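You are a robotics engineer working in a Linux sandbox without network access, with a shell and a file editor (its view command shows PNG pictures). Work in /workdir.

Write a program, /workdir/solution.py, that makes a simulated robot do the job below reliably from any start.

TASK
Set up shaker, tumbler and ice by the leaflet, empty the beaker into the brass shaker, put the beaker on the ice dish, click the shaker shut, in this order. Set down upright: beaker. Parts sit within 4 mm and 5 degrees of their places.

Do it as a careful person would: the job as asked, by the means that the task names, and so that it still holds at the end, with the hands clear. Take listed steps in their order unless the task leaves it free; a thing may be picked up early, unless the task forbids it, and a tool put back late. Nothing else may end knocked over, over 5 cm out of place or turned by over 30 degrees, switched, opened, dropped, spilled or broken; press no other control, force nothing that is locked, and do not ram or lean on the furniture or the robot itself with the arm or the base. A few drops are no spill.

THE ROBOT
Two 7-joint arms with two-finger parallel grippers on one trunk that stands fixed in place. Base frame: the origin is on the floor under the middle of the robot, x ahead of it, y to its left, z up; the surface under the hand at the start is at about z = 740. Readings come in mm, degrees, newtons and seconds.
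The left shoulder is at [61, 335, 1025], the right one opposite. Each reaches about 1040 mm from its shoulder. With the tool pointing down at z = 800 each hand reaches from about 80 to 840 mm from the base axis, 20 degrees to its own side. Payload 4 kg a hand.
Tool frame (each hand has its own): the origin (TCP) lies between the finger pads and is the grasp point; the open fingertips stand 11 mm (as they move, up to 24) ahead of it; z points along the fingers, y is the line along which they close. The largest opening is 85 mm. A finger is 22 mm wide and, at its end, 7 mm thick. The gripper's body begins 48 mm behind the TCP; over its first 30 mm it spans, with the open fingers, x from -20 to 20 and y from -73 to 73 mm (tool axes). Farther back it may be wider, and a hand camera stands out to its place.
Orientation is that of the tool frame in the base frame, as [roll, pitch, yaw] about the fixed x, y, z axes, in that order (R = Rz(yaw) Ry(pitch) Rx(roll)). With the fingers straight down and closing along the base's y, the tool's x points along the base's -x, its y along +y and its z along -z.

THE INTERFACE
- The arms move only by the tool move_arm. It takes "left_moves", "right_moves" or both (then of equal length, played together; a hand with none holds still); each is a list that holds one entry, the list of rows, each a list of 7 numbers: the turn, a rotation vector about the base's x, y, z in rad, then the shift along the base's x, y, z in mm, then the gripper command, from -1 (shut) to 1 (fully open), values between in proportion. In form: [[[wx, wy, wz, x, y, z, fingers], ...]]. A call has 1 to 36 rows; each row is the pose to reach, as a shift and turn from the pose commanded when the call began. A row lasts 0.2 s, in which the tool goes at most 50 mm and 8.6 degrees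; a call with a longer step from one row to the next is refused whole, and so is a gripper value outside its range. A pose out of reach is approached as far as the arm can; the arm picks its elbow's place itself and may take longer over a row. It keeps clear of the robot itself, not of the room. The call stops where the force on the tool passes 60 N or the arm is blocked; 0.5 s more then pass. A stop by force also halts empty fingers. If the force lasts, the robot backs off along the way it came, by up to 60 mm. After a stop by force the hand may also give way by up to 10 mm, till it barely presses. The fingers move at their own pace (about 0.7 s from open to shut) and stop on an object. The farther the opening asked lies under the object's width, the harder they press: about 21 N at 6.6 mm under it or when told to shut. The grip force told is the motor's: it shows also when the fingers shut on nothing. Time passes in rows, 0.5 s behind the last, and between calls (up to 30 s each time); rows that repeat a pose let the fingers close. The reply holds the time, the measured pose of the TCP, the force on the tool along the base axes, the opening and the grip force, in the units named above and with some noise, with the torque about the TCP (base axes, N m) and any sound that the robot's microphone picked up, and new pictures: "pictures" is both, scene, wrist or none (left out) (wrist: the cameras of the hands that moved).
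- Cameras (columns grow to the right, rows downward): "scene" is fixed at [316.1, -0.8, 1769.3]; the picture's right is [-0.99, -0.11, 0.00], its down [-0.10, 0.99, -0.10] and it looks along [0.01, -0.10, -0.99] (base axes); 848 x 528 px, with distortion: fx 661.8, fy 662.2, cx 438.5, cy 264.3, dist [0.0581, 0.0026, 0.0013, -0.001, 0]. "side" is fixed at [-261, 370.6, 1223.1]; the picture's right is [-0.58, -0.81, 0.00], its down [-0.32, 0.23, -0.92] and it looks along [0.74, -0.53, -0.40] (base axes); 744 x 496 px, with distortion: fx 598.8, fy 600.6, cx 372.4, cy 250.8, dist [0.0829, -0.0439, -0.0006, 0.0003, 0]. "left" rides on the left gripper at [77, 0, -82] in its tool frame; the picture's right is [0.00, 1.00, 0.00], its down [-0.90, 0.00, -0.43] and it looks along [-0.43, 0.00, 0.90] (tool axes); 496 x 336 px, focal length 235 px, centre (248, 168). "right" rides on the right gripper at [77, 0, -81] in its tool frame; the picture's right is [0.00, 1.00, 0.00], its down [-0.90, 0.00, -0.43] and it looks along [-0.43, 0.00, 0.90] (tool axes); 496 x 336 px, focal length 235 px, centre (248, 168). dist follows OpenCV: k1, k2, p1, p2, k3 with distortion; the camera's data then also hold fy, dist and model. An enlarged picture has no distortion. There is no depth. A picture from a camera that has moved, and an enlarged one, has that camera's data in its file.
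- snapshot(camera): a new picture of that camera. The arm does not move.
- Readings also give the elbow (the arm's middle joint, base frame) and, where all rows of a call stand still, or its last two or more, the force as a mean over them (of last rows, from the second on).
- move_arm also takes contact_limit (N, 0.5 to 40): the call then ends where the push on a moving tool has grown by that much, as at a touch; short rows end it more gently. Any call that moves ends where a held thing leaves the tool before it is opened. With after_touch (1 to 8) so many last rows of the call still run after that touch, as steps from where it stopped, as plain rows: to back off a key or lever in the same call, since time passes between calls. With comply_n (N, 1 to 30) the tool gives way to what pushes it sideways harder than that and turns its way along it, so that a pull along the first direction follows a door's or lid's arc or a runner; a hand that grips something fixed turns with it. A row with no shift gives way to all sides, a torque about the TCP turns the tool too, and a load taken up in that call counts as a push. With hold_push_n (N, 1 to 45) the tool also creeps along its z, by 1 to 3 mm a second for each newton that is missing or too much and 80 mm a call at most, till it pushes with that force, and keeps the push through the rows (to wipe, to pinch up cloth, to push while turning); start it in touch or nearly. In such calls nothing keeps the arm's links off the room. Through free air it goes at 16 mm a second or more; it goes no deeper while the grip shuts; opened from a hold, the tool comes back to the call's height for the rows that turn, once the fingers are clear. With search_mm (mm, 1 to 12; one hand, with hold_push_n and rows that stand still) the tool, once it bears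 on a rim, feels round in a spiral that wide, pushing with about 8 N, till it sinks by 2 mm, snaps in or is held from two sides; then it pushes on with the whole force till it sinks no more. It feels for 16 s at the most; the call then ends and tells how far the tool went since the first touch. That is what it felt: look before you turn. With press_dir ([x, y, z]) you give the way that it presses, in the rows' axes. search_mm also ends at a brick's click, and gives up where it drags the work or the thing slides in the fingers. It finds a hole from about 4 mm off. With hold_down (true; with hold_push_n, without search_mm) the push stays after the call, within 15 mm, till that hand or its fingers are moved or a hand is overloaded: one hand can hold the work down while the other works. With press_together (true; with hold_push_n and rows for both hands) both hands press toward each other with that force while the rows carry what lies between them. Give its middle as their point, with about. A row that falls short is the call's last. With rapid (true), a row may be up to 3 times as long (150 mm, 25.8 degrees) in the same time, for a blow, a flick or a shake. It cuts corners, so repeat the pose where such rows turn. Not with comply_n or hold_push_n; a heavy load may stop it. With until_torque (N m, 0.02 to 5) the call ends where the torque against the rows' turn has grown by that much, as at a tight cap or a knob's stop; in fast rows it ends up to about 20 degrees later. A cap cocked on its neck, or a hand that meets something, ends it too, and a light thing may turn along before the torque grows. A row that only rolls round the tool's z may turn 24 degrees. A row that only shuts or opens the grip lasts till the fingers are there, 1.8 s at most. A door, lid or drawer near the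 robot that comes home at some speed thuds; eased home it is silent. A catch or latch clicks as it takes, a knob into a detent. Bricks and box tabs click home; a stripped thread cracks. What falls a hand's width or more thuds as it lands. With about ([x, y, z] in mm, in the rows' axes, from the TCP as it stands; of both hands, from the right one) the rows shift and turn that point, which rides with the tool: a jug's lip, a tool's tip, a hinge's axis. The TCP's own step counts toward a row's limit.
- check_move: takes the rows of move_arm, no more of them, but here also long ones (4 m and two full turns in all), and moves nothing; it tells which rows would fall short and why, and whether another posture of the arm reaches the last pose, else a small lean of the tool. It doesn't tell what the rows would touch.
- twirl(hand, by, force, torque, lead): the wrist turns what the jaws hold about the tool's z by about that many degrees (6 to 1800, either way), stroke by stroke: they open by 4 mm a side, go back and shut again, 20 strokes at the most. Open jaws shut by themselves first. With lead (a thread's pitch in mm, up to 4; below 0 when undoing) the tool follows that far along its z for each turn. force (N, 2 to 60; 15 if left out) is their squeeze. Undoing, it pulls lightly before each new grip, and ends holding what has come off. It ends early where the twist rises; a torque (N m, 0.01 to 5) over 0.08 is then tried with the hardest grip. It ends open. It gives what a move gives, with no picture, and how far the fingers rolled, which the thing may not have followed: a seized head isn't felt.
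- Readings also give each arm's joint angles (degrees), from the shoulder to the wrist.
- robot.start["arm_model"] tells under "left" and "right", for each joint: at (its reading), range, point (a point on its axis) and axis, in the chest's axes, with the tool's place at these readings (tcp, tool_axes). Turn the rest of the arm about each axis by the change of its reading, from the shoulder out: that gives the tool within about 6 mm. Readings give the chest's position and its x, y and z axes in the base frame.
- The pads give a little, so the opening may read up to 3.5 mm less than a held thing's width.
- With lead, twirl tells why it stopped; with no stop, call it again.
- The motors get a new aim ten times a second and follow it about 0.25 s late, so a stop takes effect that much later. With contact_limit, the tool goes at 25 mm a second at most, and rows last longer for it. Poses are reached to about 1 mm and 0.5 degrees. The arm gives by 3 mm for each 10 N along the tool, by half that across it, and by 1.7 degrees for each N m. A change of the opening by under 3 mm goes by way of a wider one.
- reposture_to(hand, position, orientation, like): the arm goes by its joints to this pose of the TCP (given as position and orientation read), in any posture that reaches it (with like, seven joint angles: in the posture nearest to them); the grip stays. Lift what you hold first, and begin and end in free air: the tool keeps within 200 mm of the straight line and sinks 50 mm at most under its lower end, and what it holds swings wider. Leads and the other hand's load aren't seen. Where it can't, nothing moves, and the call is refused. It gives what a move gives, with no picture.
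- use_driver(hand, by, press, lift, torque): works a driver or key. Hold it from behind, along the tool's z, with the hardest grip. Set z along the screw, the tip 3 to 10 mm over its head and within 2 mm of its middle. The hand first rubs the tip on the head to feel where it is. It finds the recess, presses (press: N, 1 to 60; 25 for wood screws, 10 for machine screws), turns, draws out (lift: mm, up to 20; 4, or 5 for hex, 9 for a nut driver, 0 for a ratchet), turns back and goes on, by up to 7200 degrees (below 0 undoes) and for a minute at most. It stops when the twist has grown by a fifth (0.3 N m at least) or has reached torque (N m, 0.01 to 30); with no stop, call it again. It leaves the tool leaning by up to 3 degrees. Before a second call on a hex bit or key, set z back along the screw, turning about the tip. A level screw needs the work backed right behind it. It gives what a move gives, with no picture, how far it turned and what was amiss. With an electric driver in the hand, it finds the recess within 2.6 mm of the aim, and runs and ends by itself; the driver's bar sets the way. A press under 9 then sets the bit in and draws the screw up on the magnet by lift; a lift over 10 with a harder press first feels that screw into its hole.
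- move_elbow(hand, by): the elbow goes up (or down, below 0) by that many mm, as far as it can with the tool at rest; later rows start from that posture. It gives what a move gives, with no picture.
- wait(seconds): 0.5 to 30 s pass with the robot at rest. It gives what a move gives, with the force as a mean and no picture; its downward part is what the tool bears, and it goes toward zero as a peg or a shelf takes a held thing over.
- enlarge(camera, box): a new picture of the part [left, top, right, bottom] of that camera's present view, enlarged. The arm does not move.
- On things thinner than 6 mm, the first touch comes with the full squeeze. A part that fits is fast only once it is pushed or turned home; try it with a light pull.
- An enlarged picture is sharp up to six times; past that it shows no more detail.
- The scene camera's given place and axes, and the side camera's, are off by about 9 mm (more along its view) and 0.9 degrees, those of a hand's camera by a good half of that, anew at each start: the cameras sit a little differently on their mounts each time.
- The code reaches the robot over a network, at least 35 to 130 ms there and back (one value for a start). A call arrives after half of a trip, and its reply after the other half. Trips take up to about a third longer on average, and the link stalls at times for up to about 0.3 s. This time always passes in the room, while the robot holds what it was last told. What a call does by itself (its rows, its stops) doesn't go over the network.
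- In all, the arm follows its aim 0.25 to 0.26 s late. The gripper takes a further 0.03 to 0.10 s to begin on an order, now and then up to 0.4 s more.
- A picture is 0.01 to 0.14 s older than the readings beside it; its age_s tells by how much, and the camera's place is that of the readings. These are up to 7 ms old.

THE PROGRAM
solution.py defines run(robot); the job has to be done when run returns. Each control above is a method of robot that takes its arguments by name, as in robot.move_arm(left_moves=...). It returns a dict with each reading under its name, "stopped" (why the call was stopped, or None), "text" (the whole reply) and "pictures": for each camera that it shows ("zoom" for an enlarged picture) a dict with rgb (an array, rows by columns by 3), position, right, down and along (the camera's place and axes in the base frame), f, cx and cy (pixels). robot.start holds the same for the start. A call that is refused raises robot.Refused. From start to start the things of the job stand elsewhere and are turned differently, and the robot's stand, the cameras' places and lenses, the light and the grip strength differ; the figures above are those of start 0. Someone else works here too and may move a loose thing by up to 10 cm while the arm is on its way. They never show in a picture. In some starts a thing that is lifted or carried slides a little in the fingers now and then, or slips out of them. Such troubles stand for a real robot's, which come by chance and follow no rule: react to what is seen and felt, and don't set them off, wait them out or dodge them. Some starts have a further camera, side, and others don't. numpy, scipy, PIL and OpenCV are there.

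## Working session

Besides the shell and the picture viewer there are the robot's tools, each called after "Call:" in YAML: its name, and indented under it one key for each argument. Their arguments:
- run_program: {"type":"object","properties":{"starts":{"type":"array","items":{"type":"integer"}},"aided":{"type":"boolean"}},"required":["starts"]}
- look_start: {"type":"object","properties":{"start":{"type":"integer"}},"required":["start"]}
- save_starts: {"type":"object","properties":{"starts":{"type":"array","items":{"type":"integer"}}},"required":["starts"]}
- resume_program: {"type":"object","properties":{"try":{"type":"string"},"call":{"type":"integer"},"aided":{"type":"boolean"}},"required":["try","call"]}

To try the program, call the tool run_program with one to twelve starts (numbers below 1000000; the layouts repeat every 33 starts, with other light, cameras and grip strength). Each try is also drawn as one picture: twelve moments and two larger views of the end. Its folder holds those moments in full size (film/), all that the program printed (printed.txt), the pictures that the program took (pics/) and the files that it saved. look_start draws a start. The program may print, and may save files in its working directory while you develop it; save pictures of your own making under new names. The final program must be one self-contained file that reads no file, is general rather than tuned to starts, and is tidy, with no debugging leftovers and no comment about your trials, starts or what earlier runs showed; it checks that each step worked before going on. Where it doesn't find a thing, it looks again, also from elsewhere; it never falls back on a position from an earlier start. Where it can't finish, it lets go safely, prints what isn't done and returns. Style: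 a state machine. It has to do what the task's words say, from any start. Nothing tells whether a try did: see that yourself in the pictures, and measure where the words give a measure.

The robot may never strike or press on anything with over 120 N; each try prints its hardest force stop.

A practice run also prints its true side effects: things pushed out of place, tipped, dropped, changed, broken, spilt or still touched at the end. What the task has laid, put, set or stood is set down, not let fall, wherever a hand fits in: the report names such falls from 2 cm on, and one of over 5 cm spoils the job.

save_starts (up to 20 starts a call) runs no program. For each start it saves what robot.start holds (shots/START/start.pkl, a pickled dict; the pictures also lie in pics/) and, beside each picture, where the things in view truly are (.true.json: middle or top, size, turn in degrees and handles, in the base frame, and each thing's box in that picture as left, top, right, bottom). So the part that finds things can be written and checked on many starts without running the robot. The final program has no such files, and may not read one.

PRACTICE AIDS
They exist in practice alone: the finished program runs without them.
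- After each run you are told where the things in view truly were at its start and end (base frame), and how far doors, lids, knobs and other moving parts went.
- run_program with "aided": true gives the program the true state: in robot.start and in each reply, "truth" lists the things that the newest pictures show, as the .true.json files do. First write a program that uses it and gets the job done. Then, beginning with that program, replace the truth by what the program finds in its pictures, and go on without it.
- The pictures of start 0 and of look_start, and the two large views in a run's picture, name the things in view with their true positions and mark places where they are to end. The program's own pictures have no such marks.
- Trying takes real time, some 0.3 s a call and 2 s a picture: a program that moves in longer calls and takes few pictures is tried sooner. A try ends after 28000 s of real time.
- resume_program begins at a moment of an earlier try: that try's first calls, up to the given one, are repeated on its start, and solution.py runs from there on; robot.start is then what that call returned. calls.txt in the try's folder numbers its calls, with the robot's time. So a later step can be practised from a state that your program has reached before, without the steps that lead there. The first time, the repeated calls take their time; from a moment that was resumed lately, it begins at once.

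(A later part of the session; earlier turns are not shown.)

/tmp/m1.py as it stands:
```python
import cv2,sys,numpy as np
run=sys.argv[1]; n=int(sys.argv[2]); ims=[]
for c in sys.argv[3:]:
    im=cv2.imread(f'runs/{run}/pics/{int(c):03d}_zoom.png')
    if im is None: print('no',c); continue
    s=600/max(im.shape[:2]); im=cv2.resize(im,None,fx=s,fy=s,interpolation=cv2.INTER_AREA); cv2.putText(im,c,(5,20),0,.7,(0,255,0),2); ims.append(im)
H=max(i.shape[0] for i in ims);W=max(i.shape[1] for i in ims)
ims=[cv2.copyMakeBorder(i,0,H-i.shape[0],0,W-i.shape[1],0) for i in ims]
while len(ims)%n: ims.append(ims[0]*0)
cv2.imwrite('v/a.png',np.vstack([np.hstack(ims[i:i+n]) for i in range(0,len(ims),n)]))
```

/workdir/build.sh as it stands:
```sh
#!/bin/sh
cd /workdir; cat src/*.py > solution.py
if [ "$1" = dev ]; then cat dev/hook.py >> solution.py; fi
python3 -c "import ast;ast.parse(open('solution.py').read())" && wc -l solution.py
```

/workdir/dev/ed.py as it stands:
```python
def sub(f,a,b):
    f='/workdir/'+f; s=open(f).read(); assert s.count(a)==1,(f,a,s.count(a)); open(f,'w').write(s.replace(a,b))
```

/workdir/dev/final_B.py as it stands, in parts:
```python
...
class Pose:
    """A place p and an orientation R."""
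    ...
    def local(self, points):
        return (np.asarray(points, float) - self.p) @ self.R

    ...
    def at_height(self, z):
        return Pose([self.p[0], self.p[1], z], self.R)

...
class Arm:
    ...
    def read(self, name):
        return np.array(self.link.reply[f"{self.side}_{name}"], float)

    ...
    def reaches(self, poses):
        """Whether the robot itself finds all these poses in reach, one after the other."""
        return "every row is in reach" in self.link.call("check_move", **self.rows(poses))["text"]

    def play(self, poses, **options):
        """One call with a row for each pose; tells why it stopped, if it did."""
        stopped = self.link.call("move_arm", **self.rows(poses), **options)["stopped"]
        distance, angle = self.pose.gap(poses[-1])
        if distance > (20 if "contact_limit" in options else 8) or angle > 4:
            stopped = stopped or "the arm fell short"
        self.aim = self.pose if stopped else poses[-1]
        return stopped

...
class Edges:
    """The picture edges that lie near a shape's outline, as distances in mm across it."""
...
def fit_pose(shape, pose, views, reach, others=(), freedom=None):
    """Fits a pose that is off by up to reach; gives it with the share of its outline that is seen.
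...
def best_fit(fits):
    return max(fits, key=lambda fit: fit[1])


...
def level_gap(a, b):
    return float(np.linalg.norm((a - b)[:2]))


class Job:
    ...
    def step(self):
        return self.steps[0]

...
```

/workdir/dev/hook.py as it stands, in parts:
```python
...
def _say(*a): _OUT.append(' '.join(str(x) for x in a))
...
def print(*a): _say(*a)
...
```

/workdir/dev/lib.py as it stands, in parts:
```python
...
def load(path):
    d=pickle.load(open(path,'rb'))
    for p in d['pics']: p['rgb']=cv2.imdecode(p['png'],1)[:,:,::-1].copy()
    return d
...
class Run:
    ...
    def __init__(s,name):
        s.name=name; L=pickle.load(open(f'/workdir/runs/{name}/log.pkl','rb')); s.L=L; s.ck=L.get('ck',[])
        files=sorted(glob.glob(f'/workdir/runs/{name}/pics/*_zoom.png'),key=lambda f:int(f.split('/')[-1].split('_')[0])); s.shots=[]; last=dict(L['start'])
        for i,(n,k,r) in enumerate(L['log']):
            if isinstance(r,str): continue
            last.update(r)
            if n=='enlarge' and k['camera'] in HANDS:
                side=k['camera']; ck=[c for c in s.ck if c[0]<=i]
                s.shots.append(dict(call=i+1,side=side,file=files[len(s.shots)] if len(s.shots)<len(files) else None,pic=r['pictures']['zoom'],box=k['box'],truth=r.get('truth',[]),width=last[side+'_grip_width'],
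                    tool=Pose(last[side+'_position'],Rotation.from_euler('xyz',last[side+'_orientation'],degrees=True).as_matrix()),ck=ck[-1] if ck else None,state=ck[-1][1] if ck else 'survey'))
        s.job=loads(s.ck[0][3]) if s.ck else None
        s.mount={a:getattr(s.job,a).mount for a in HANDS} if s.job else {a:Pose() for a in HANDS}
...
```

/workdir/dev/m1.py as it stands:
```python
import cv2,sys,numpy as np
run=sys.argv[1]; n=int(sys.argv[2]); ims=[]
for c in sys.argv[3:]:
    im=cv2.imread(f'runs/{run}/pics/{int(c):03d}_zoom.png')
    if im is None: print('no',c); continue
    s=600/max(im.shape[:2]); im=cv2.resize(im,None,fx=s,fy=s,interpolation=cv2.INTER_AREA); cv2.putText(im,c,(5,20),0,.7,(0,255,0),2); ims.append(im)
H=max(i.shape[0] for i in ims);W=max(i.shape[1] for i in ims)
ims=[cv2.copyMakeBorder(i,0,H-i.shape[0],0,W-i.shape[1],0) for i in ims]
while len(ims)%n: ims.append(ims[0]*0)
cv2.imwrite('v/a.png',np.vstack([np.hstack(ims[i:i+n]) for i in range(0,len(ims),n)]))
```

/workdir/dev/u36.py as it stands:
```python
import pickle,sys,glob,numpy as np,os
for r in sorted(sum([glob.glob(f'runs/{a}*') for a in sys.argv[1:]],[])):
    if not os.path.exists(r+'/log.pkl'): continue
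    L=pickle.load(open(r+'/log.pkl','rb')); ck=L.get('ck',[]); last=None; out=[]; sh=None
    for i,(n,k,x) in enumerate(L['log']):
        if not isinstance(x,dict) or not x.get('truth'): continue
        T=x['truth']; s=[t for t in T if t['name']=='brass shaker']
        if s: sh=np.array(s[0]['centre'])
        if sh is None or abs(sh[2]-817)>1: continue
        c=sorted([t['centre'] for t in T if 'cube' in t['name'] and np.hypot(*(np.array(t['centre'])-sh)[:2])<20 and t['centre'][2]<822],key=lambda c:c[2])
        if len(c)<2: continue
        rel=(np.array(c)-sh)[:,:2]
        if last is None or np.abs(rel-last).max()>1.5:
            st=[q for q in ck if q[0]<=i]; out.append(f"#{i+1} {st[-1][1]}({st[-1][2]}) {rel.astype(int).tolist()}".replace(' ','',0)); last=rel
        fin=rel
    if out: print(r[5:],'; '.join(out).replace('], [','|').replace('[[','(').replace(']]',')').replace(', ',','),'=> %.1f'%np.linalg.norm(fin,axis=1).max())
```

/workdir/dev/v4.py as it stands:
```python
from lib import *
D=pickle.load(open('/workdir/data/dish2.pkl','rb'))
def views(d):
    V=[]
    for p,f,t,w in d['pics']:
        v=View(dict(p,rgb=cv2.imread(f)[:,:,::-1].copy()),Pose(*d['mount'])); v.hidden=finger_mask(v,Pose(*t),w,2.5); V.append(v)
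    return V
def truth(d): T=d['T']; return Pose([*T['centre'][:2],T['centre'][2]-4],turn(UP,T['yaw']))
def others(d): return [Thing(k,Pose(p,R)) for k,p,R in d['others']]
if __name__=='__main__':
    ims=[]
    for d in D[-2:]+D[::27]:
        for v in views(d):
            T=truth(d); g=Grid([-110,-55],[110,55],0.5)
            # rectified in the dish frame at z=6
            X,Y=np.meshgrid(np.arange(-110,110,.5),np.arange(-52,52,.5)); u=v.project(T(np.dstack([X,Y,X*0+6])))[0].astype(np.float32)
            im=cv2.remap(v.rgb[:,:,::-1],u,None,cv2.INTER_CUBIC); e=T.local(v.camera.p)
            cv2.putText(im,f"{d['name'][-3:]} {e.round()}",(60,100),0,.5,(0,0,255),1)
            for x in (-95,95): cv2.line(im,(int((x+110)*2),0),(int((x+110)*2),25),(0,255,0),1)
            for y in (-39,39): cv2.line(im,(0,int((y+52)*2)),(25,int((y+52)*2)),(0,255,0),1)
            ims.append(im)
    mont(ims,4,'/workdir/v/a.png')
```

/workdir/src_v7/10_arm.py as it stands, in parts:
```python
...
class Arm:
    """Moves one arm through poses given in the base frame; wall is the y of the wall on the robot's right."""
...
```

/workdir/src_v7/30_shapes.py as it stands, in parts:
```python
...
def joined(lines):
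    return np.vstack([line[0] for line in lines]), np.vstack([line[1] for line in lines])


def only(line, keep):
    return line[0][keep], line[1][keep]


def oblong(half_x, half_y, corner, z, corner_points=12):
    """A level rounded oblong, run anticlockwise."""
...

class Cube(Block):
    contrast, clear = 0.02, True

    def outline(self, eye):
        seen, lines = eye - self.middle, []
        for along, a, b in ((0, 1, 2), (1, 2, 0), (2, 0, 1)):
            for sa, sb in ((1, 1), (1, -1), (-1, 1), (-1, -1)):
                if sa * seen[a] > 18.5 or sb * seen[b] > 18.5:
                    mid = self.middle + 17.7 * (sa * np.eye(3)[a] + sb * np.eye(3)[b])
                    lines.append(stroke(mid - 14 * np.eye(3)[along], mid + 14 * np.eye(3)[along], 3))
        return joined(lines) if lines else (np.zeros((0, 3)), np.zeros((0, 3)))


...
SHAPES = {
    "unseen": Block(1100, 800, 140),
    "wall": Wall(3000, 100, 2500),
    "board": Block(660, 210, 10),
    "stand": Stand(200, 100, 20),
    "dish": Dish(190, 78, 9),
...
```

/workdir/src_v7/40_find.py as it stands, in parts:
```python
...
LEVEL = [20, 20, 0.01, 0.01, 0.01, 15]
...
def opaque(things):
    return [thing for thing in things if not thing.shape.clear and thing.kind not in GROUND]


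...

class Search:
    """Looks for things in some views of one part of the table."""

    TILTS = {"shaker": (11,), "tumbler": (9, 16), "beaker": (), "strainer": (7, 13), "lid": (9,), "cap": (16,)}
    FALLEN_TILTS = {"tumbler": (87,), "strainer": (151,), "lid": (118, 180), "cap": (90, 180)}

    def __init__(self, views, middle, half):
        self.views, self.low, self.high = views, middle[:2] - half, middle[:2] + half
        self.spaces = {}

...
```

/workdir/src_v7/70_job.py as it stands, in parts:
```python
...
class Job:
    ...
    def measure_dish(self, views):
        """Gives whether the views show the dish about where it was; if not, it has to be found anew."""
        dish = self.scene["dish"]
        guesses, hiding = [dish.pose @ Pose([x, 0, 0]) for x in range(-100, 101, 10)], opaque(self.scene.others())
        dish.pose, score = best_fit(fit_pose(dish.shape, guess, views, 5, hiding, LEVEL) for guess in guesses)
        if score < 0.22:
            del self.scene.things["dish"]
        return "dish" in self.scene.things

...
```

View /workdir/v/a.png

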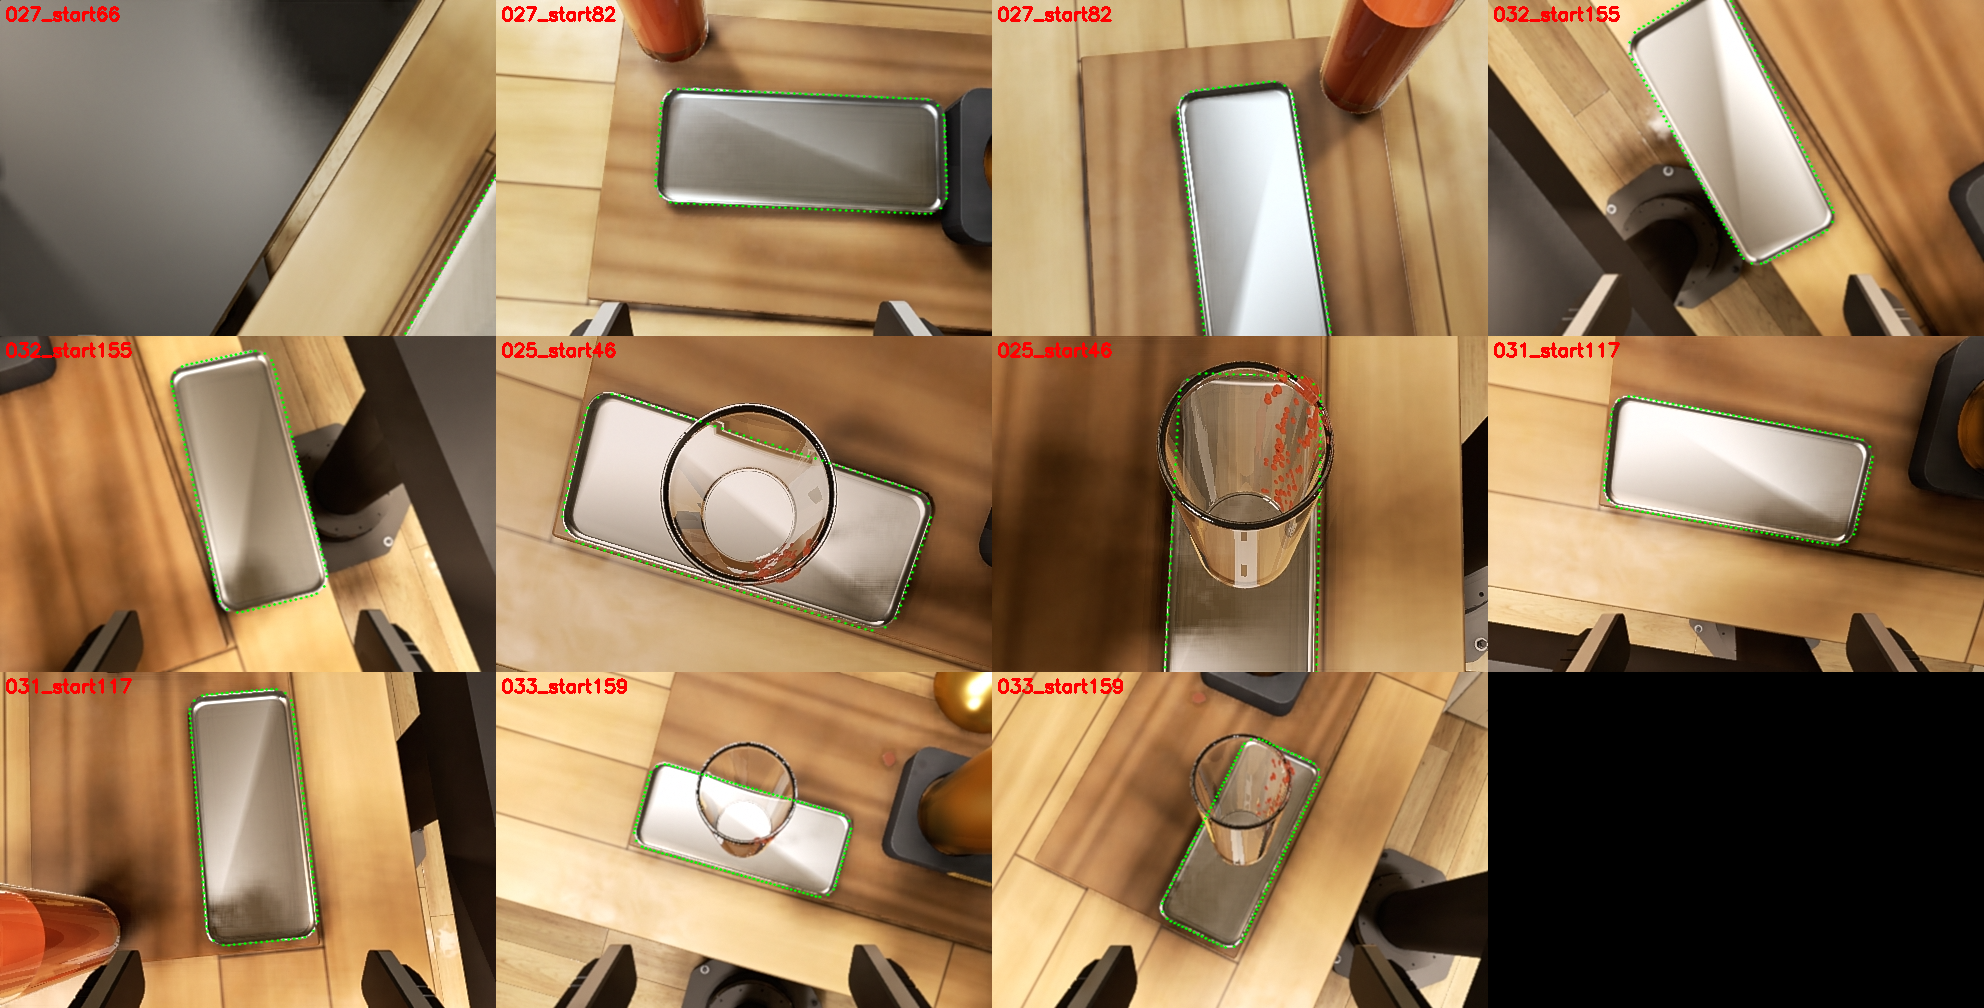

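```bash
cd /workdir && python - <<'E'
exec(open('dev/ed.py').read())
sub('src/30_shapes.py','''class Cube(Block):
    contrast''','''class DishEnds(Dish):
    """The outer and inner edges of its rim at both ends, which show against grey things too."""

    by_warmth = False

    def outline(self, eye):
        rim = joined([oblong(96, 39.6, 14.5, 5), oblong(92, 36.7, 11, 5)])
        return only(rim, np.abs(rim[0][:, 0]) > 80)


class Cube(Block):
    contrast''')
sub('src/40_find.py','''class Search:
''','''def fit_dish(rough, views, hiding):
    """Fits the level dish, which may have slid a long way along itself; the rim at its ends has the last word on that."""
    shape, ends = SHAPES["dish"], DishEnds(190, 78, 9)
    pose, score = best_fit(fit_pose(shape, rough @ Pose([x, 0, 0]), views, 5, hiding, LEVEL) for x in range(-100, 101, 10))
    poses = [pose @ Pose([x, 0, 0]) for x in np.arange(-12, 12.5, 0.5)]
    return max(poses, key=lambda pose: sum(Edges(part, pose, views, 2, hiding).score() for part in (shape, ends))), score


class Search:
''')
sub('src/70_job.py','''        guesses, hiding = [dish.pose @ Pose([x, 0, 0]) for x in range(-100, 101, 10)], opaque(self.scene.others())
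        dish.pose, score = best_fit(fit_pose(dish.shape, guess, views, 5, hiding, LEVEL) for guess in guesses)
''','''        dish.pose, score = fit_dish(dish.pose, views, opaque(self.scene.others()))
''')
E
cd dev && cat > v9.py <<'E'
from v4 import *
E=[];t0=time.time()
for d in D[-2:]+D[1::3]:
    V=views(d); T=truth(d); p,s=fit_dish(Pose(*d['prior']).at_height(T.p[2]),V,opaque([o for o in others(d) if o.kind!='beaker'])); E.append(T.local(p.p)[:2])
E=np.array(E); print(E[:2],np.abs(E).max(0),np.sqrt((E**2).mean(0)),(time.time()-t0)/len(E))
E
python v9.py; cd ..;  ls runs/058_start410/pics | grep png | tr '\n' ' ' | sed 's/_zoom.png//g'
```

```text
[[2.12 0.55]
 [0.85 0.97]] [ 79.37 181.47] [10.56 24.05] 0.49568257415503786
000_left.png 000_right.png 000_scene.png 000_side.png 013 014 015 016 020 021 022 023 026 027 028 029 033 034 035 036 039 040 041 042 046 047 048 049 058 059 060 061 065 066 067 068 072 073 074 075 079 080 081 082 085 086 087 088 092 093 094 095 099 105 108 112 114 120 124 125 137 140 146 152 155 156 165 171 177 182 185 186 196 197 201 206 209 210 220 221 227 232 235 236 246 247 250 254 257 259 264 269 281 282 287 288 297 300 303 308 311 312 321 324 327 333 336 337 345 349 360 366 369 370 378 382 
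```

```bash
cd /workdir/dev && cat > v9.py <<'E'
from v4 import *
E=[];t0=time.time()
for d in D[-2:]+D[1::3]:
    V=views(d); T=truth(d); p,s=fit_dish(Pose(*d['prior']).at_height(T.p[2]),V,opaque([o for o in others(d) if o.kind!='beaker'])); e=T.local(p.p)[:2]
    if np.abs(e).max()>2.5: print(d['name'],d['what'],e,round(s,2),'prior',T.local(d['prior'][0])[:2])
    else: E.append(e)
E=np.array(E); print(len(E),np.abs(E).max(0),np.sqrt((E**2).mean(0)),E.mean(0))
E
python v9.py; cd ..; python dev/m1.py 058_start410 4 185 186 209 210 281 297 300 311 312 321 324 336
```

```text
027_start66 dish [ -79.37 -181.47] 0.31 prior [  -3.88 -176.6 ]
032_start139 beaker [-2.73  0.5 ] 0.49 prior [-1.55  0.48]
55 [2.12 1.43] [0.96 0.79] [0.49 0.03]
```

View /workdir/v/a.png

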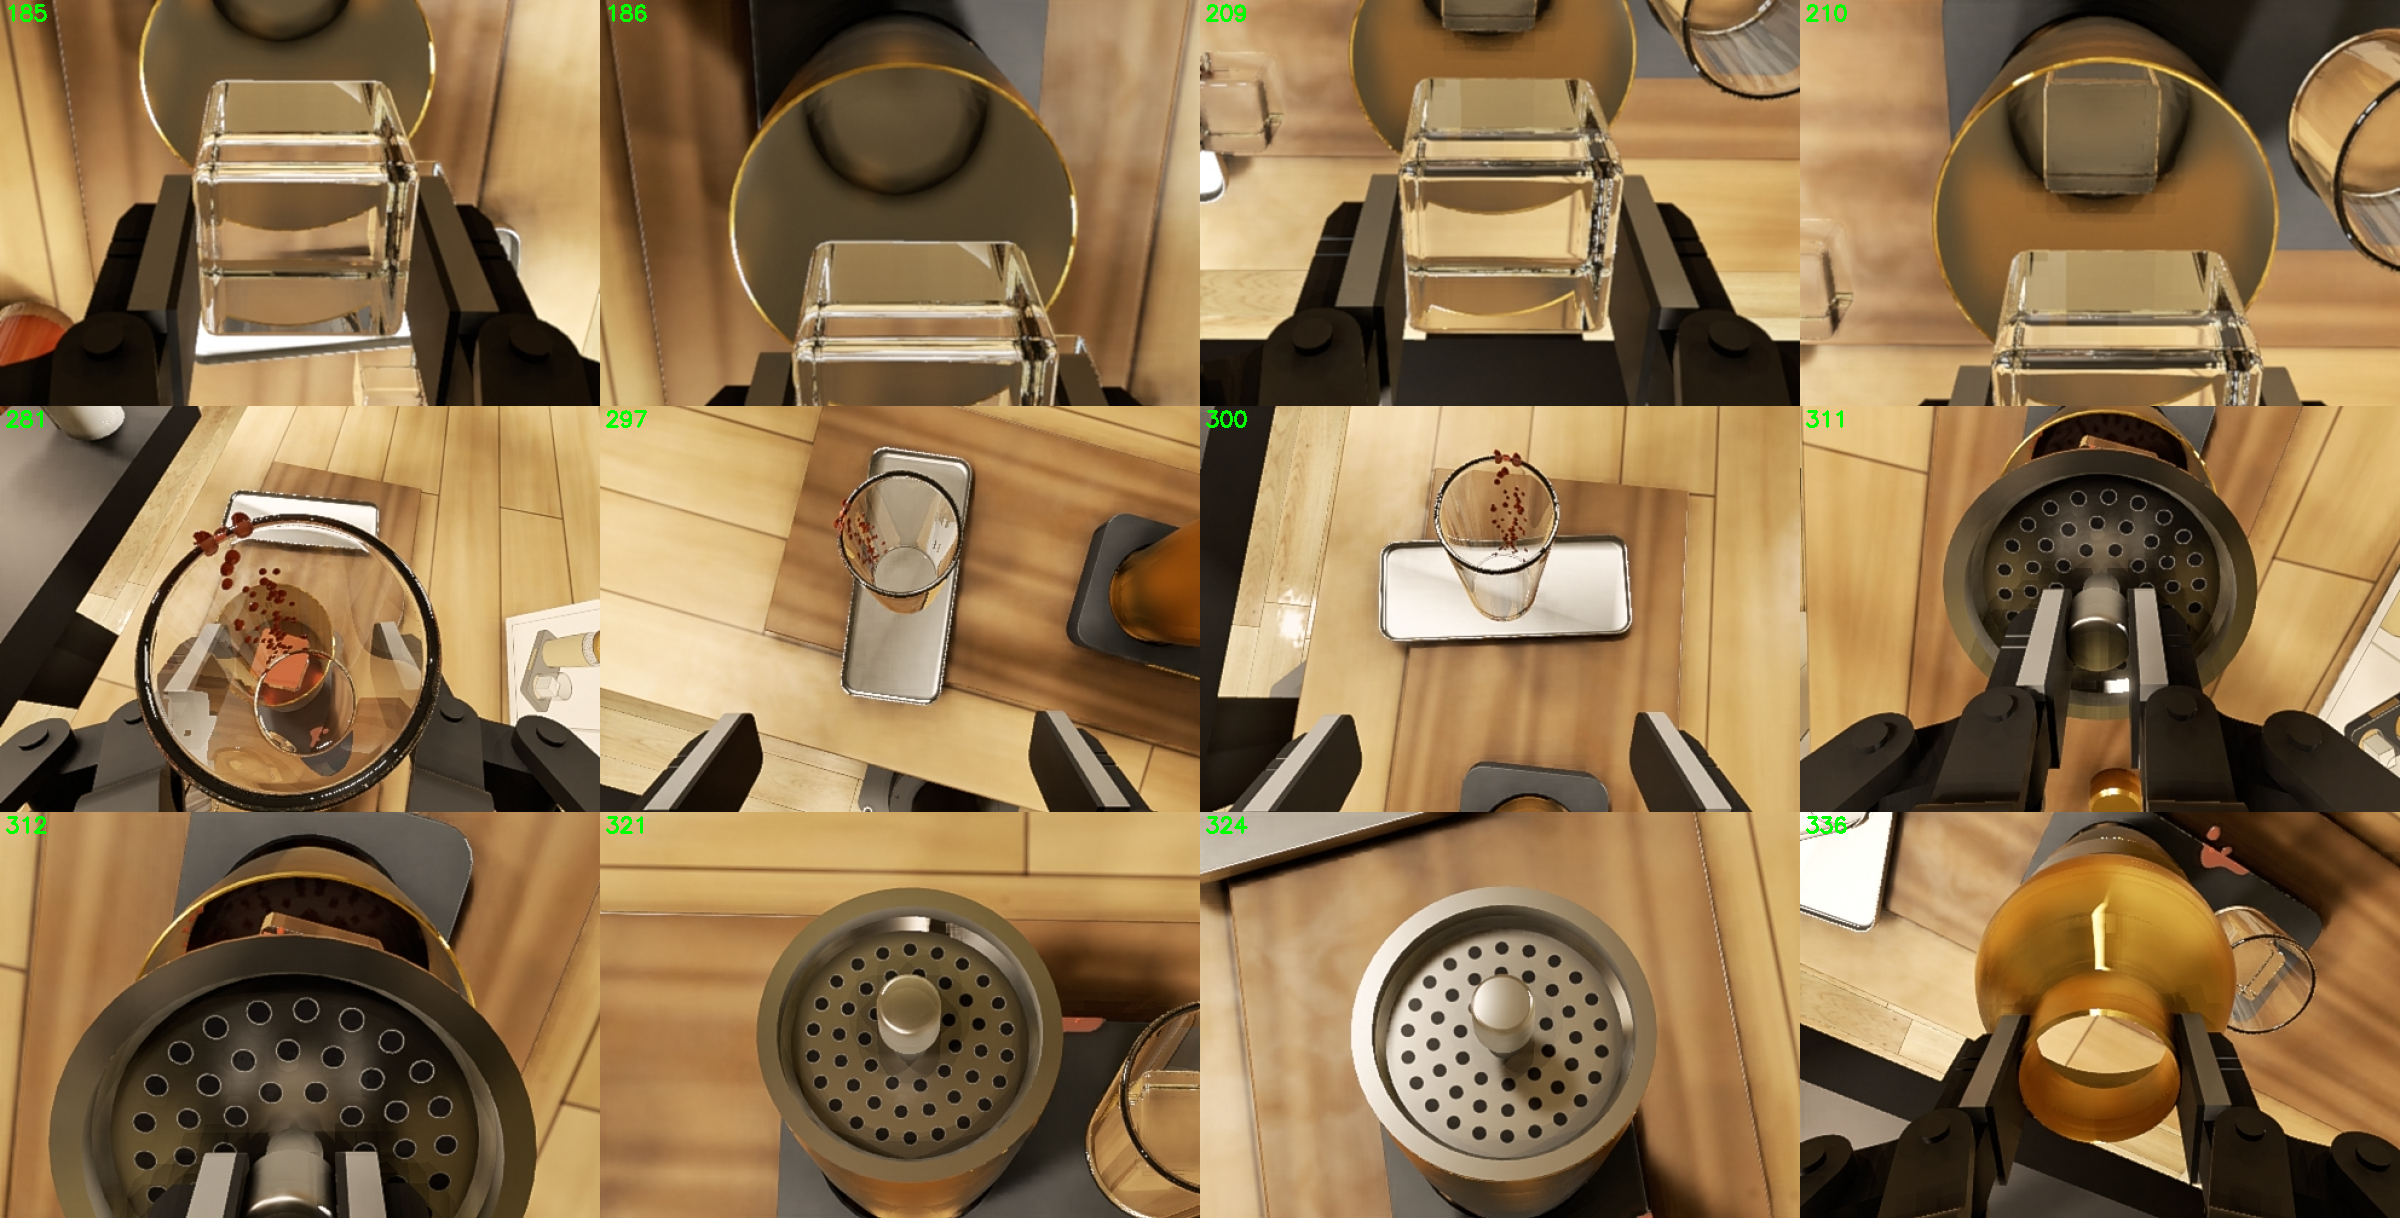

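```bash
cd /workdir && python dev/m1.py 058_start410 4 196 197 220 221 && ./build.sh dev && cat dev/x4.py >> solution.py && cat dev/x4.py && python dev/u36.py 057 053 047 046 036
```

```text
2423 solution.py

def _show(j,tag):
    T=_TRUTH
    o=np.array(j.scene['shaker'].pose.p.round())*[1,1,0]
    g=lambda n:[(*(np.array(t['centre'])-o).astype(int).tolist(),t['tilt']%90) for t in T if n in t['name'] and level_gap(np.array(t['centre']),o)<20]
    _say('>>',tag,'sh',*g('brass'),'cubes',*[c[:2] for c in g('cube')],'lid',*g('lid'),'cap',*g('cap'))
_play=Arm.play
def _p(a,poses,**k):
    r=_play(a,poses,**k)
    if k.get('contact_limit',0)>20: _show(_J[0],f"push {k['contact_limit']} {(r or '')[:18]} {a.pose.p} {a.read('wrist_force')}")
    return r
Arm.play=_p
for _n in ('let_down','release','push_home'):
    _wrap(Job,_n,(lambda n:lambda j,r,b:_show(j,n))(_n))
036_start133 #186 release(cube 2) (1,1|-1,-1) => 2.2
036_start134 #188 release(cube 2) (1,0|-1,1) => 1.4
036_start136 #206 release(cube 1) (-1,0|0,0) => 1.0
036_start142 #191 release(cube 3) (-1,-1|0,1) => 2.2
036_start182 #184 release(cube 1) (2,-1|1,2); #194 check(cube 1) (0,-8|0,-9); #195 check(cube 1) (-1,2|-1,0) => 2.2
036_start254 #184 release(cube 2) (3,2|2,2); #194 check(cube 2) (1,1|0,0) => 1.4
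036_start287 #186 release(cube 2) (-1,1|0,8); #196 check(cube 2) (0,-7|-1,-8); #197 check(cube 2) (2,2|1,0); #351 let_down(lid) (2,0|1,-1) => 2.2
046_start308 #237 release(cube 3) (0,0|-1,0) => 1.4
046_start314 #203 release(cube 2) (0,0|-6,0); #213 check(cube 2) (8,0|9,0); #214 check(cube 2) (-1,0|0,0) => 1.0
046_start319 #224 release(cube 3) (-4,-4|0,1); #234 check(cube 3) (-2,-7|0,-9); #235 check(cube 3) (-3,3|0,1) => 3.6
046_start320 #184 release(cube 3) (0,0|0,1) => 1.4
046_start323 #183 release(cube 1) (0,2|0,0) => 1.0
046_start327 #186 release(cube 2) (-1,-2|-1,1) => 2.2
046_start332 #193 release(cube 2) (-1,2|1,1); #203 check(cube 2) (1,0|2,-1) => 1.4
047_start309 #199 release(cube 2) (-1,0|1,9); #209 check(cube 2) (0,-8|1,-9); #210 check(cube 2) (0,1|0,-1); #396 let_down(cap) (-1,-1|0,-2) => 1.0
047_start310 #188 release(cube 2) (-2,1|-2,-1); #303 let_down(lid) (0,1|-1,-1) => 2.2
047_start314 #189 release(cube 2) (1,0|1,1); #376 let_down(lid) (5,-2|5,-1) => 5.4
047_start325 #188 release(cube 2) (0,2|0,0) => 2.0
047_start327 #216 release(cube 2) (1,0|1,0); #306 let_down(strainer) (-1,0|0,0) => 0.0
047_start353 #186 release(cube 3) (-1,1|1,2); #197 check(cube 3) (-2,-1|1,0) => 2.2
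047_start356 #187 release(cube 1) (-1,-6|0,0); #197 check(cube 1) (0,-8|0,-10); #198 check(cube 1) (0,3|0,1); #314 let_down(lid) (3,1|2,-1) => 3.2
053_start331 #188 release(cube 1) (0,-1|0,1) => 1.0
053_start334 #186 release(cube 2) (0,0|0,1) => 1.4
053_start337 #187 release(cube 2) (0,1|0,2) => 2.2
053_start341 #186 release(cube 1) (1,1|0,0) => 2.2
053_start345 #188 release(cube 1) (-1,1|-1,3); #198 check(cube 1) (0,-1|0,1) => 2.0
053_start348 #192 release(cube 2) (0,1|0,1) => 2.0
053_start357 #190 release(cube 1) (1,1|1,0); #200 check(cube 1) (1,-1|0,-2) => 2.0
057_start338 #242 release(cube 2) (1,3|0,0); #252 check(cube 2) (1,8|0,9); #253 check(cube 2) (1,-2|0,0); #382 check(lid) (-1,-1|-2,1) => 2.0
057_start365 #191 release(cube 1) (0,2|0,0); #202 check(cube 1) (-1,2|-2,0) => 3.0
057_start371 #239 release(cube 3) (3,1|0,0); #249 check(cube 3) (7,1|9,-1); #250 check(cube 3) (0,1|1,0) => 2.2
057_start376 #295 release(cube 1) (0,1|0,-1) => 1.0
057_start383 #184 release(cube 2) (0,1|0,-1) => 2.0
057_start387 #186 release(cube 2) (1,-2|1,0) => 2.2
057_start404 #245 release(cube 3) (0,0|0,0) => 1.4
```

View /workdir/v/a.png

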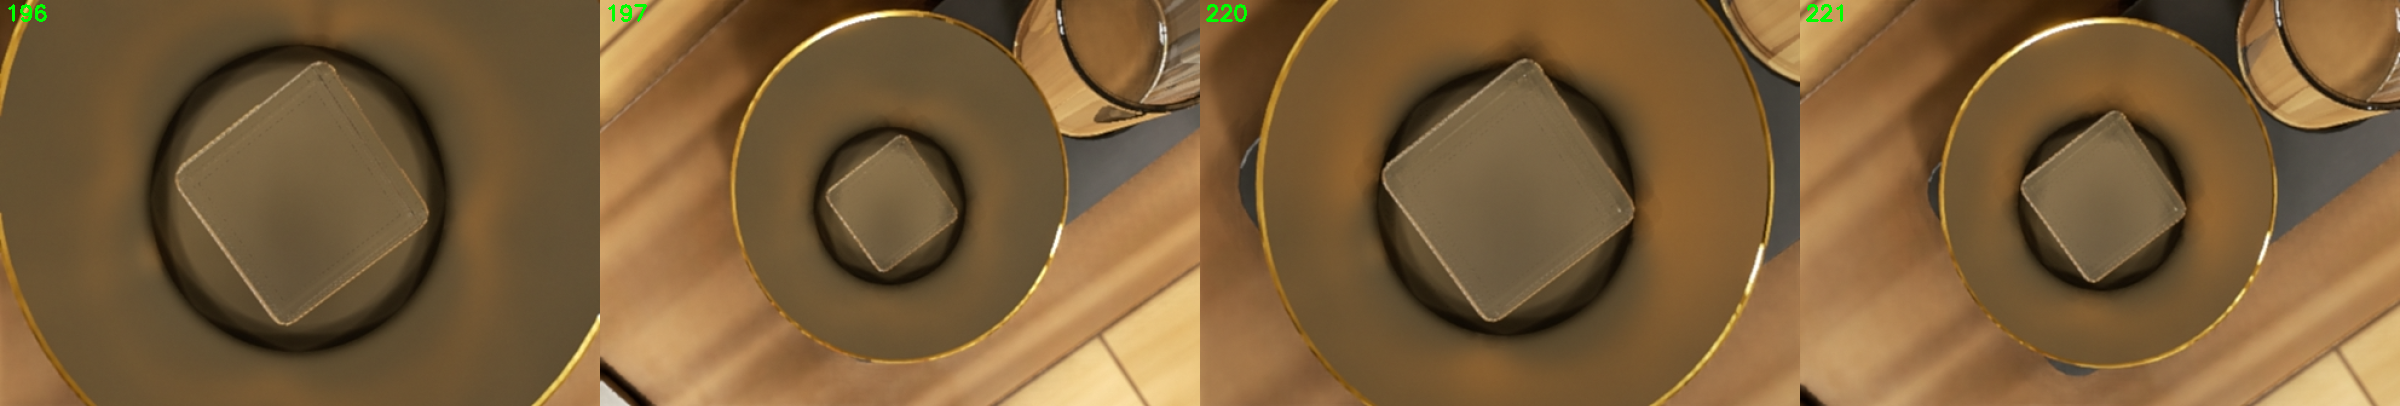

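```bash
cd /workdir && sed -n 262,355p runs/058_start410/calls.txt | sed 's/ s / /; s/move_arm/M/; s/check_move/c/; s/enlarge/E/' | tr '\n' '|'; cat > solution.py <<'E'
def run(robot):
    r = robot.snapshot(camera="right")
    print(r["right_position"], r["left_position"])
    for t in r.get("truth", []):
        if "cube" in t["name"] or "shaker" in t["name"]:
            print(t["name"], t["centre"], t["tilt"])
E
```

```text
262 396.9 M|263 397.2 c|264 400.4 M|265 400.5 E|266 400.8 c|267 403.9 M|268 404.0 E|269 405.5 c|270 409.1 M|271 409.3 E|272 410.3 M|273 413.3 M|274 414.3 M|275 415.9 M|276 416.0 E|277 416.7 c|278 420.8 M|279 420.9 E|280 421.4 E|281 423.2 M|282 424.4 M|283 427.5 M|284 428.5 M|285 430.5 M|286 430.8 c|287 434.7 M|288 434.8 E|289 435.2 c|290 439.2 M|291 439.4 E|292 441.6 c|293 444.1 M|294 444.2 E|295 445.1 M|296 448.1 M|297 449.3 M|298 450.9 M|299 451.1 E|300 452.0 c|301 455.8 M|302 455.9 E|303 456.5 E|304 458.3 M|305 459.9 M|306 461.5 M|307 462.8 M|308 464.8 M|309 465.2 c|310 467.4 M|311 467.5 E|312 467.8 c|313 471.8 M|314 471.9 E|315 472.2 c|316 474.6 M|317 476.1 M|318 481.0 M|319 482.7 M|320 484.1 M|321 489.0 M|322 490.7 M|323 492.5 c|324 495.1 M|325 495.2 E|326 496.3 M|327 499.2 M|328 501.0 M|329 502.6 M|330 502.7 E|331 503.4 c|332 507.2 M|333 507.4 E|334 507.7 E|335 509.6 M|336 510.9 M|337 515.4 M|338 516.5 M|339 518.5 M|340 518.8 c|341 521.1 M|342 521.2 E|343 521.5 c|344 525.6 M|345 525.7 E|346 526.0 c|347 528.4 M|348 529.9 M|349 534.5 M|350 536.1 M|351 537.6 M|352 542.3 M|353 543.9 M|354 544.2 c|355 548.2 M|
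```

Call:
resume_program:
  try: "058_start410"
  call: 303
  aided: true

```text
start 410: the program crashed; ended at 454 s after 1 calls; force stops 0; side effects: cobbler lid is still touched; picture: runs/059_start410/film.png
truly, at the start (base frame, mm): brass shaker middle [601.0, 79.0, 804.0], turned -105.0 degrees; low tumbler middle [624.0, -134.0, 776.0], turned -147.0 degrees; big ice cube middle [404.0, 273.0, 768.0], turned 0.0 degrees; big ice cube middle [406.0, 224.0, 772.0], turned 6.0 degrees; big ice cube middle [405.0, 146.0, 768.0], turned -1.0 degrees; beaker middle [614.0, 257.0, 796.0], turned 45.0 degrees; ice dish middle [431.0, 214.0, 754.0], turned -173.0 degrees; strainer insert middle [523.0, -387.0, 754.0], turned 140.0 degrees; domed shaker lid middle [379.0, -307.0, 779.0], turned 41.0 degrees; shaker cap middle [546.0, -261.0, 762.0], turned 131.0 degrees; slate stand middle [468.0, -20.0, 760.0], turned -90.0 degrees; shaker board middle [468.0, -20.0, 745.0], turned -90.0 degrees; leaflet middle [783.0, -60.0, 873.0], turned -89.0 degrees
truly, at the end (base frame, mm): brass shaker middle [468.0, 26.0, 817.0], turned -180.0 degrees; low tumbler middle [469.0, -74.0, 794.0], turned -162.0 degrees; big ice cube middle [470.0, 26.0, 817.0], turned 0.0 degrees; big ice cube middle [470.0, 25.0, 780.0], turned 0.0 degrees; big ice cube middle [469.0, -73.0, 784.0], turned 0.0 degrees; beaker middle [431.0, 212.0, 810.0], turned 7.0 degrees; ice dish middle [431.0, 211.0, 754.0], turned -172.0 degrees; strainer insert middle [468.0, 26.0, 882.0], turned 141.0 degrees; domed shaker lid middle [466.0, 26.0, 944.0], turned 40.0 degrees; shaker cap middle [546.0, -261.0, 762.0], turned 131.0 degrees; slate stand middle [468.0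, -20.0, 760.0], turned -90.0 degrees; shaker board middle [468.0, -20.0, 745.0], turned -90.0 degrees; leaflet middle [783.0, -60.0, 873.0], turned -89.0 degrees
Traceback (most recent call last):
  File "solution.py", line 3, in run
    print(r["right_position"], r["left_position"])
          ~^^^^^^^^^^^^^^^^^^
KeyError: 'right_position'
```

Call:
resume_program:
  try: "058_start410"
  call: 314
  aided: true

```text
start 410: the program crashed; ended at 469 s after 1 calls; force stops 0; side effects: none; picture: runs/060_start410/film.png
truly, at the start (base frame, mm): brass shaker middle [601.0, 79.0, 804.0], turned -105.0 degrees; low tumbler middle [624.0, -134.0, 776.0], turned -147.0 degrees; big ice cube middle [404.0, 273.0, 768.0], turned 0.0 degrees; big ice cube middle [406.0, 224.0, 772.0], turned 6.0 degrees; big ice cube middle [405.0, 146.0, 768.0], turned -1.0 degrees; beaker middle [614.0, 257.0, 796.0], turned 45.0 degrees; ice dish middle [431.0, 214.0, 754.0], turned -173.0 degrees; strainer insert middle [523.0, -387.0, 754.0], turned 140.0 degrees; domed shaker lid middle [379.0, -307.0, 779.0], turned 41.0 degrees; shaker cap middle [546.0, -261.0, 762.0], turned 131.0 degrees; slate stand middle [468.0, -20.0, 760.0], turned -90.0 degrees; shaker board middle [468.0, -20.0, 745.0], turned -90.0 degrees; leaflet middle [783.0, -60.0, 873.0], turned -89.0 degrees
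truly, at the end (base frame, mm): brass shaker middle [469.0, 26.0, 817.0], turned -180.0 degrees; low tumbler middle [469.0, -74.0, 794.0], turned -162.0 degrees; big ice cube middle [469.0, -73.0, 784.0], turned 0.0 degrees; beaker middle [431.0, 212.0, 810.0], turned 7.0 degrees; ice dish middle [431.0, 211.0, 754.0], turned -172.0 degrees; strainer insert middle [469.0, 26.0, 882.0], turned 141.0 degrees; domed shaker lid middle [469.0, 27.0, 898.0], turned 43.0 degrees; shaker cap middle [546.0, -261.0, 762.0], turned 131.0 degrees; slate stand middle [468.0, -20.0, 760.0], turned -90.0 degrees; shaker board middle [468.0, -20.0, 745.0], turned -90.0 degrees; leaflet middle [783.0, -60.0, 873.0], turned -89.0 degrees
Traceback (most recent call last):
  File "solution.py", line 3, in run
    print(r["right_position"], r["left_position"])
          ~^^^^^^^^^^^^^^^^^^
KeyError: 'right_position'
```

```bash
cd /workdir && cat > solution.py <<'E'
def run(robot):
    seen = set()
    for r in [robot.start] + [robot.snapshot(camera=c) for c in ("right", "scene", "left")]:
        for t in r.get("truth", []):
            if "cube" in t["name"] or "shaker" in t["name"]:
                seen.add(str((t["name"], t["centre"], t["tilt"])))
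    print(*sorted(seen), sep="\n")
E
python - <<'E'
import pickle,numpy as np
L=pickle.load(open('/workdir/runs/057_start338/log.pkl','rb'))
for i,(n,k,x) in list(enumerate(L['log']))[-75:]:
    if isinstance(x,dict): print(i+1,n,len([t for t in x.get('truth') or [] if 'cube' in t['name']]),end=' | ')
E
```

```text
344 move_arm 3 | 345 move_arm 3 | 346 move_arm 3 | 347 move_arm 3 | 348 move_arm 3 | 349 check_move 3 | 350 move_arm 3 | 351 enlarge 3 | 352 check_move 3 | 353 move_arm 3 | 354 enlarge 3 | 355 check_move 3 | 356 move_arm 3 | 357 enlarge 3 | 358 move_arm 3 | 359 move_arm 3 | 360 move_arm 3 | 361 move_arm 3 | 362 enlarge 3 | 363 check_move 3 | 364 move_arm 3 | 365 enlarge 3 | 366 enlarge 3 | 367 move_arm 3 | 368 move_arm 3 | 369 move_arm 3 | 370 move_arm 3 | 371 move_arm 3 | 372 check_move 3 | 373 move_arm 3 | 374 enlarge 3 | 375 check_move 3 | 376 move_arm 3 | 377 enlarge 3 | 378 check_move 3 | 379 move_arm 3 | 380 move_arm 3 | 381 move_arm 3 | 382 move_arm 3 | 383 move_arm 3 | 384 move_arm 3 | 385 move_arm 3 | 386 check_move 3 | 387 move_arm 3 | 388 enlarge 3 | 389 move_arm 3 | 390 move_arm 3 | 391 move_arm 3 | 392 move_arm 3 | 393 enlarge 3 | 394 check_move 3 | 395 move_arm 3 | 396 enlarge 3 | 397 enlarge 3 | 398 move_arm 3 | 399 move_arm 3 | 400 move_arm 3 | 401 move_arm 3 | 402 move_arm 3 | 403 check_move 3 | 404 move_arm 3 | 405 enlarge 3 | 406 check_move 3 | 407 move_arm 3 | 408 enlarge 3 | 409 check_move 3 | 410 move_arm 3 | 411 move_arm 3 | 412 move_arm 3 | 413 move_arm 3 | 414 move_arm 3 | 415 move_arm 3 | 416 move_arm 3 | 417 check_move 3 | 418 move_arm 3 | 
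```

Call:
resume_program:
  try: "058_start410"
  call: 314
  aided: true

```text
start 410: the program ran to its end; ended at 469 s after 3 calls; force stops 0; side effects: none; picture: runs/061_start410/film.png
truly, at the start (base frame, mm): brass shaker middle [601.0, 79.0, 804.0], turned -105.0 degrees; low tumbler middle [624.0, -134.0, 776.0], turned -147.0 degrees; big ice cube middle [404.0, 273.0, 768.0], turned 0.0 degrees; big ice cube middle [406.0, 224.0, 772.0], turned 6.0 degrees; big ice cube middle [405.0, 146.0, 768.0], turned -1.0 degrees; beaker middle [614.0, 257.0, 796.0], turned 45.0 degrees; ice dish middle [431.0, 214.0, 754.0], turned -173.0 degrees; strainer insert middle [523.0, -387.0, 754.0], turned 140.0 degrees; domed shaker lid middle [379.0, -307.0, 779.0], turned 41.0 degrees; shaker cap middle [546.0, -261.0, 762.0], turned 131.0 degrees; slate stand middle [468.0, -20.0, 760.0], turned -90.0 degrees; shaker board middle [468.0, -20.0, 745.0], turned -90.0 degrees; leaflet middle [783.0, -60.0, 873.0], turned -89.0 degrees
truly, at the end (base frame, mm): brass shaker middle [469.0, 26.0, 817.0], turned -180.0 degrees; low tumbler middle [469.0, -74.0, 794.0], turned -162.0 degrees; big ice cube middle [469.0, -73.0, 784.0], turned 0.0 degrees; beaker middle [431.0, 212.0, 810.0], turned 7.0 degrees; ice dish middle [431.0, 211.0, 754.0], turned -172.0 degrees; strainer insert middle [469.0, 26.0, 882.0], turned 141.0 degrees; domed shaker lid middle [469.0, 27.0, 898.0], turned 43.0 degrees; shaker cap middle [546.0, -261.0, 762.0], turned 131.0 degrees; slate stand middle [468.0, -20.0, 760.0], turned -90.0 degrees; shaker board middle [468.0, -20.0, 745.0], turned -90.0 degrees; leaflet middle [783.0, -60.0, 873.0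], turned -89.0 degrees
('big ice cube', [469.0, -73.0, 784.0], 0)
('brass shaker', [469.0, 26.0, 817.0], 0)
('domed shaker lid', [469.0, 27.0, 898.0], 0)
('shaker board', [468.0, -20.0, 745.0], 0)
('shaker cap', [546.0, -261.0, 762.0], 0)
```

```bash
cd /workdir && cat > dev/x4.py <<'E'

def _show(j,tag):
    T=_TRUTH
    o=np.array(j.scene['shaker'].pose.p.round())*[1,1,0]
    g=lambda n:[(*(np.array(t['centre'])-o).astype(int).tolist(),t['tilt']%90) for t in T if n in t['name'] and level_gap(np.array(t['centre']),o)<20]
    _say('>>',tag,'sh',*g('brass'),'cubes',*[c[:2] for c in g('cube')],'lid',*g('lid'),'cap',*g('cap'))
_play=Arm.play
def _p(a,poses,**k):
    r=_play(a,poses,**k); j=_J[0]
    if j and j.steps and j.step.stage>=7 and level_gap(a.pose.p,j.scene['shaker'].pose.p)<12: _show(j,f"#{len(_LOG)} {j.name} lim {k.get('contact_limit')} {(r or '')[:9]} {a.pose.p-j.scene['shaker'].pose.p*[1,1,0]} F{a.read('wrist_force')} w{a.width}")
    return r
Arm.play=_p
E
./build.sh dev && cat dev/x4.py >> solution.py && sed -n 1,400p src/10_arm.py | sed -n '/^class Arm/,$p'
```

```text
2423 solution.py
class Arm:
    """Moves one arm through poses given in the base frame; wall is the y of the wall on the robot's right."""

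    def __init__(self, link, side):
        self.link, self.side = link, side
        self.sign = 1 if side == "left" else -1
        start = link.robot.start
        self.kinematics = Kinematics(start["arm_model"][side], np.array(start["chest position"], float))
        self.aim, self.opening, self.wall = self.pose, FULL_OPENING, -np.inf

    def read(self, name):
        return np.array(self.link.reply[f"{self.side}_{name}"], float)

    @property
    def pose(self):
        R = Rotation.from_euler("xyz", self.read("orientation"), degrees=True).as_matrix()
        return Pose(self.read("position"), R)

    @property
    def joints(self):
        return self.read("joint angles")

    @property
    def width(self):
        return float(self.read("grip_width"))

    @property
    def elbow_room(self):
        return self.read("elbow")[1] - self.wall

    def outward(self, point):
        """The azimuth at which the point lies from the shoulder."""
        return azimuth_of(point - self.kinematics.shoulder)

    def allowing_for_sag(self, pose):
        """What to aim at so that the tool gets to the pose, going by how it misses its present aim."""
        return Pose(pose.p + self.aim.p - self.pose.p, self.aim.R @ self.pose.R.T @ pose.R)

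    def rows(self, poses):
        fingers = float(np.clip(2 * self.opening / FULL_OPENING - 1, -1, 1))
        rows = [[*map(float, rotvec(a.R @ self.aim.R.T)), *map(float, a.p - self.aim.p), fingers] for a in poses]
        return {f"{self.side}_moves": [rows]}

    def reaches(self, poses):
        """Whether the robot itself finds all these poses in reach, one after the other."""
        return "every row is in reach" in self.link.call("check_move", **self.rows(poses))["text"]

    def play(self, poses, **options):
        """One call with a row for each pose; tells why it stopped, if it did."""
        stopped = self.link.call("move_arm", **self.rows(poses), **options)["stopped"]
        distance, angle = self.pose.gap(poses[-1])
        if distance > (20 if "contact_limit" in options else 8) or angle > 4:
            stopped = stopped or "the arm fell short"
        self.aim = self.pose if stopped else poses[-1]
        return stopped

    def move(self, *way, speed=220.0, spin=40.0, gently=False, rest=0, **options):
        """Goes along straight lines through the poses; gently, it eases in and out."""
        corners = [self.aim, *way]
        gaps = np.array([a.gap(b) for a, b in zip(corners, corners[1:])])
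        times = np.concatenate([[0], np.cumsum(np.maximum(gaps[:, 0] / speed, gaps[:, 1] / spin) + 1e-6)])
        count = int(np.ceil(times[-1] / 0.2)) + (3 if gently else 0)
        pace = np.ones(count)
        if gently:
            pace = np.minimum(1, np.minimum(np.arange(1, count + 1), np.arange(count, 0, -1)) / 4)
        poses = []
        for t in times[-1] * np.cumsum(pace) / pace.sum():
            k = min(np.searchsorted(times, t), len(way)) - 1
            poses.append(corners[k].towards(corners[k + 1], min(1, (t - times[k]) / (times[k + 1] - times[k]))))
        poses += [way[-1]] * rest
        stopped = None
        while poses and not stopped:
            count, room = MOST_ROWS if options else self.rows_at_once(poses[:MOST_ROWS]), self.elbow_room
            stopped, poses = self.play(poses[:count], **options), poses[count:]
            if self.elbow_room < 210 and not stopped and not options:
                self.link.call("move_elbow", hand=self.side, by=120)
                stopped = "the elbow is too near the wall" if self.elbow_room < min(room, 100) else None
        return stopped

    def rows_at_once(self, poses):
        """All that a call takes; or just a few, where the elbow, which picks its own way, may swing out to the wall."""
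        ways = (poses[:len(poses) // 2 + 1], poses)
        postures = np.vstack([self.kinematics.follow(self.joints, [way[::-3][::-1]])[0] for way in ways])
        foreseen = self.kinematics.forward(postures)[2][:, 3, 1].min() - self.wall
        return MOST_ROWS if min(foreseen, self.elbow_room) > 250 else max(1, int(self.elbow_room - 70) // 65)

    def set_fingers(self, opening):
        self.opening = opening
        self.play([self.aim])

    def reposture(self, pose, like):
        angles = Rotation.from_matrix(pose.R).as_euler("xyz", degrees=True)
        try:
            self.link.call("reposture_to", hand=self.side, position=pose.p.tolist(),
                           orientation=angles.tolist(), like=[float(a) for a in like])
        except self.link.robot.Refused:
            return False
        self.aim = self.pose
        return self.pose.gap(pose)[0] < 10


class Link:
    """Calls the robot, keeps its newest readings and counts the clicks it hears."""

    def __init__(self, robot):
        self.robot, self.reply, self.clicks = robot, robot.start, 0

    def call(self, name, **arguments):
        reply = getattr(self.robot, name)(**arguments)
        self.reply = {**self.reply, **reply}
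        sounds = [line for line in reply.get("text", "").splitlines() if "heard" in line]
        self.clicks += any("snap" in line or "click" in line for line in sounds)
        return reply
```

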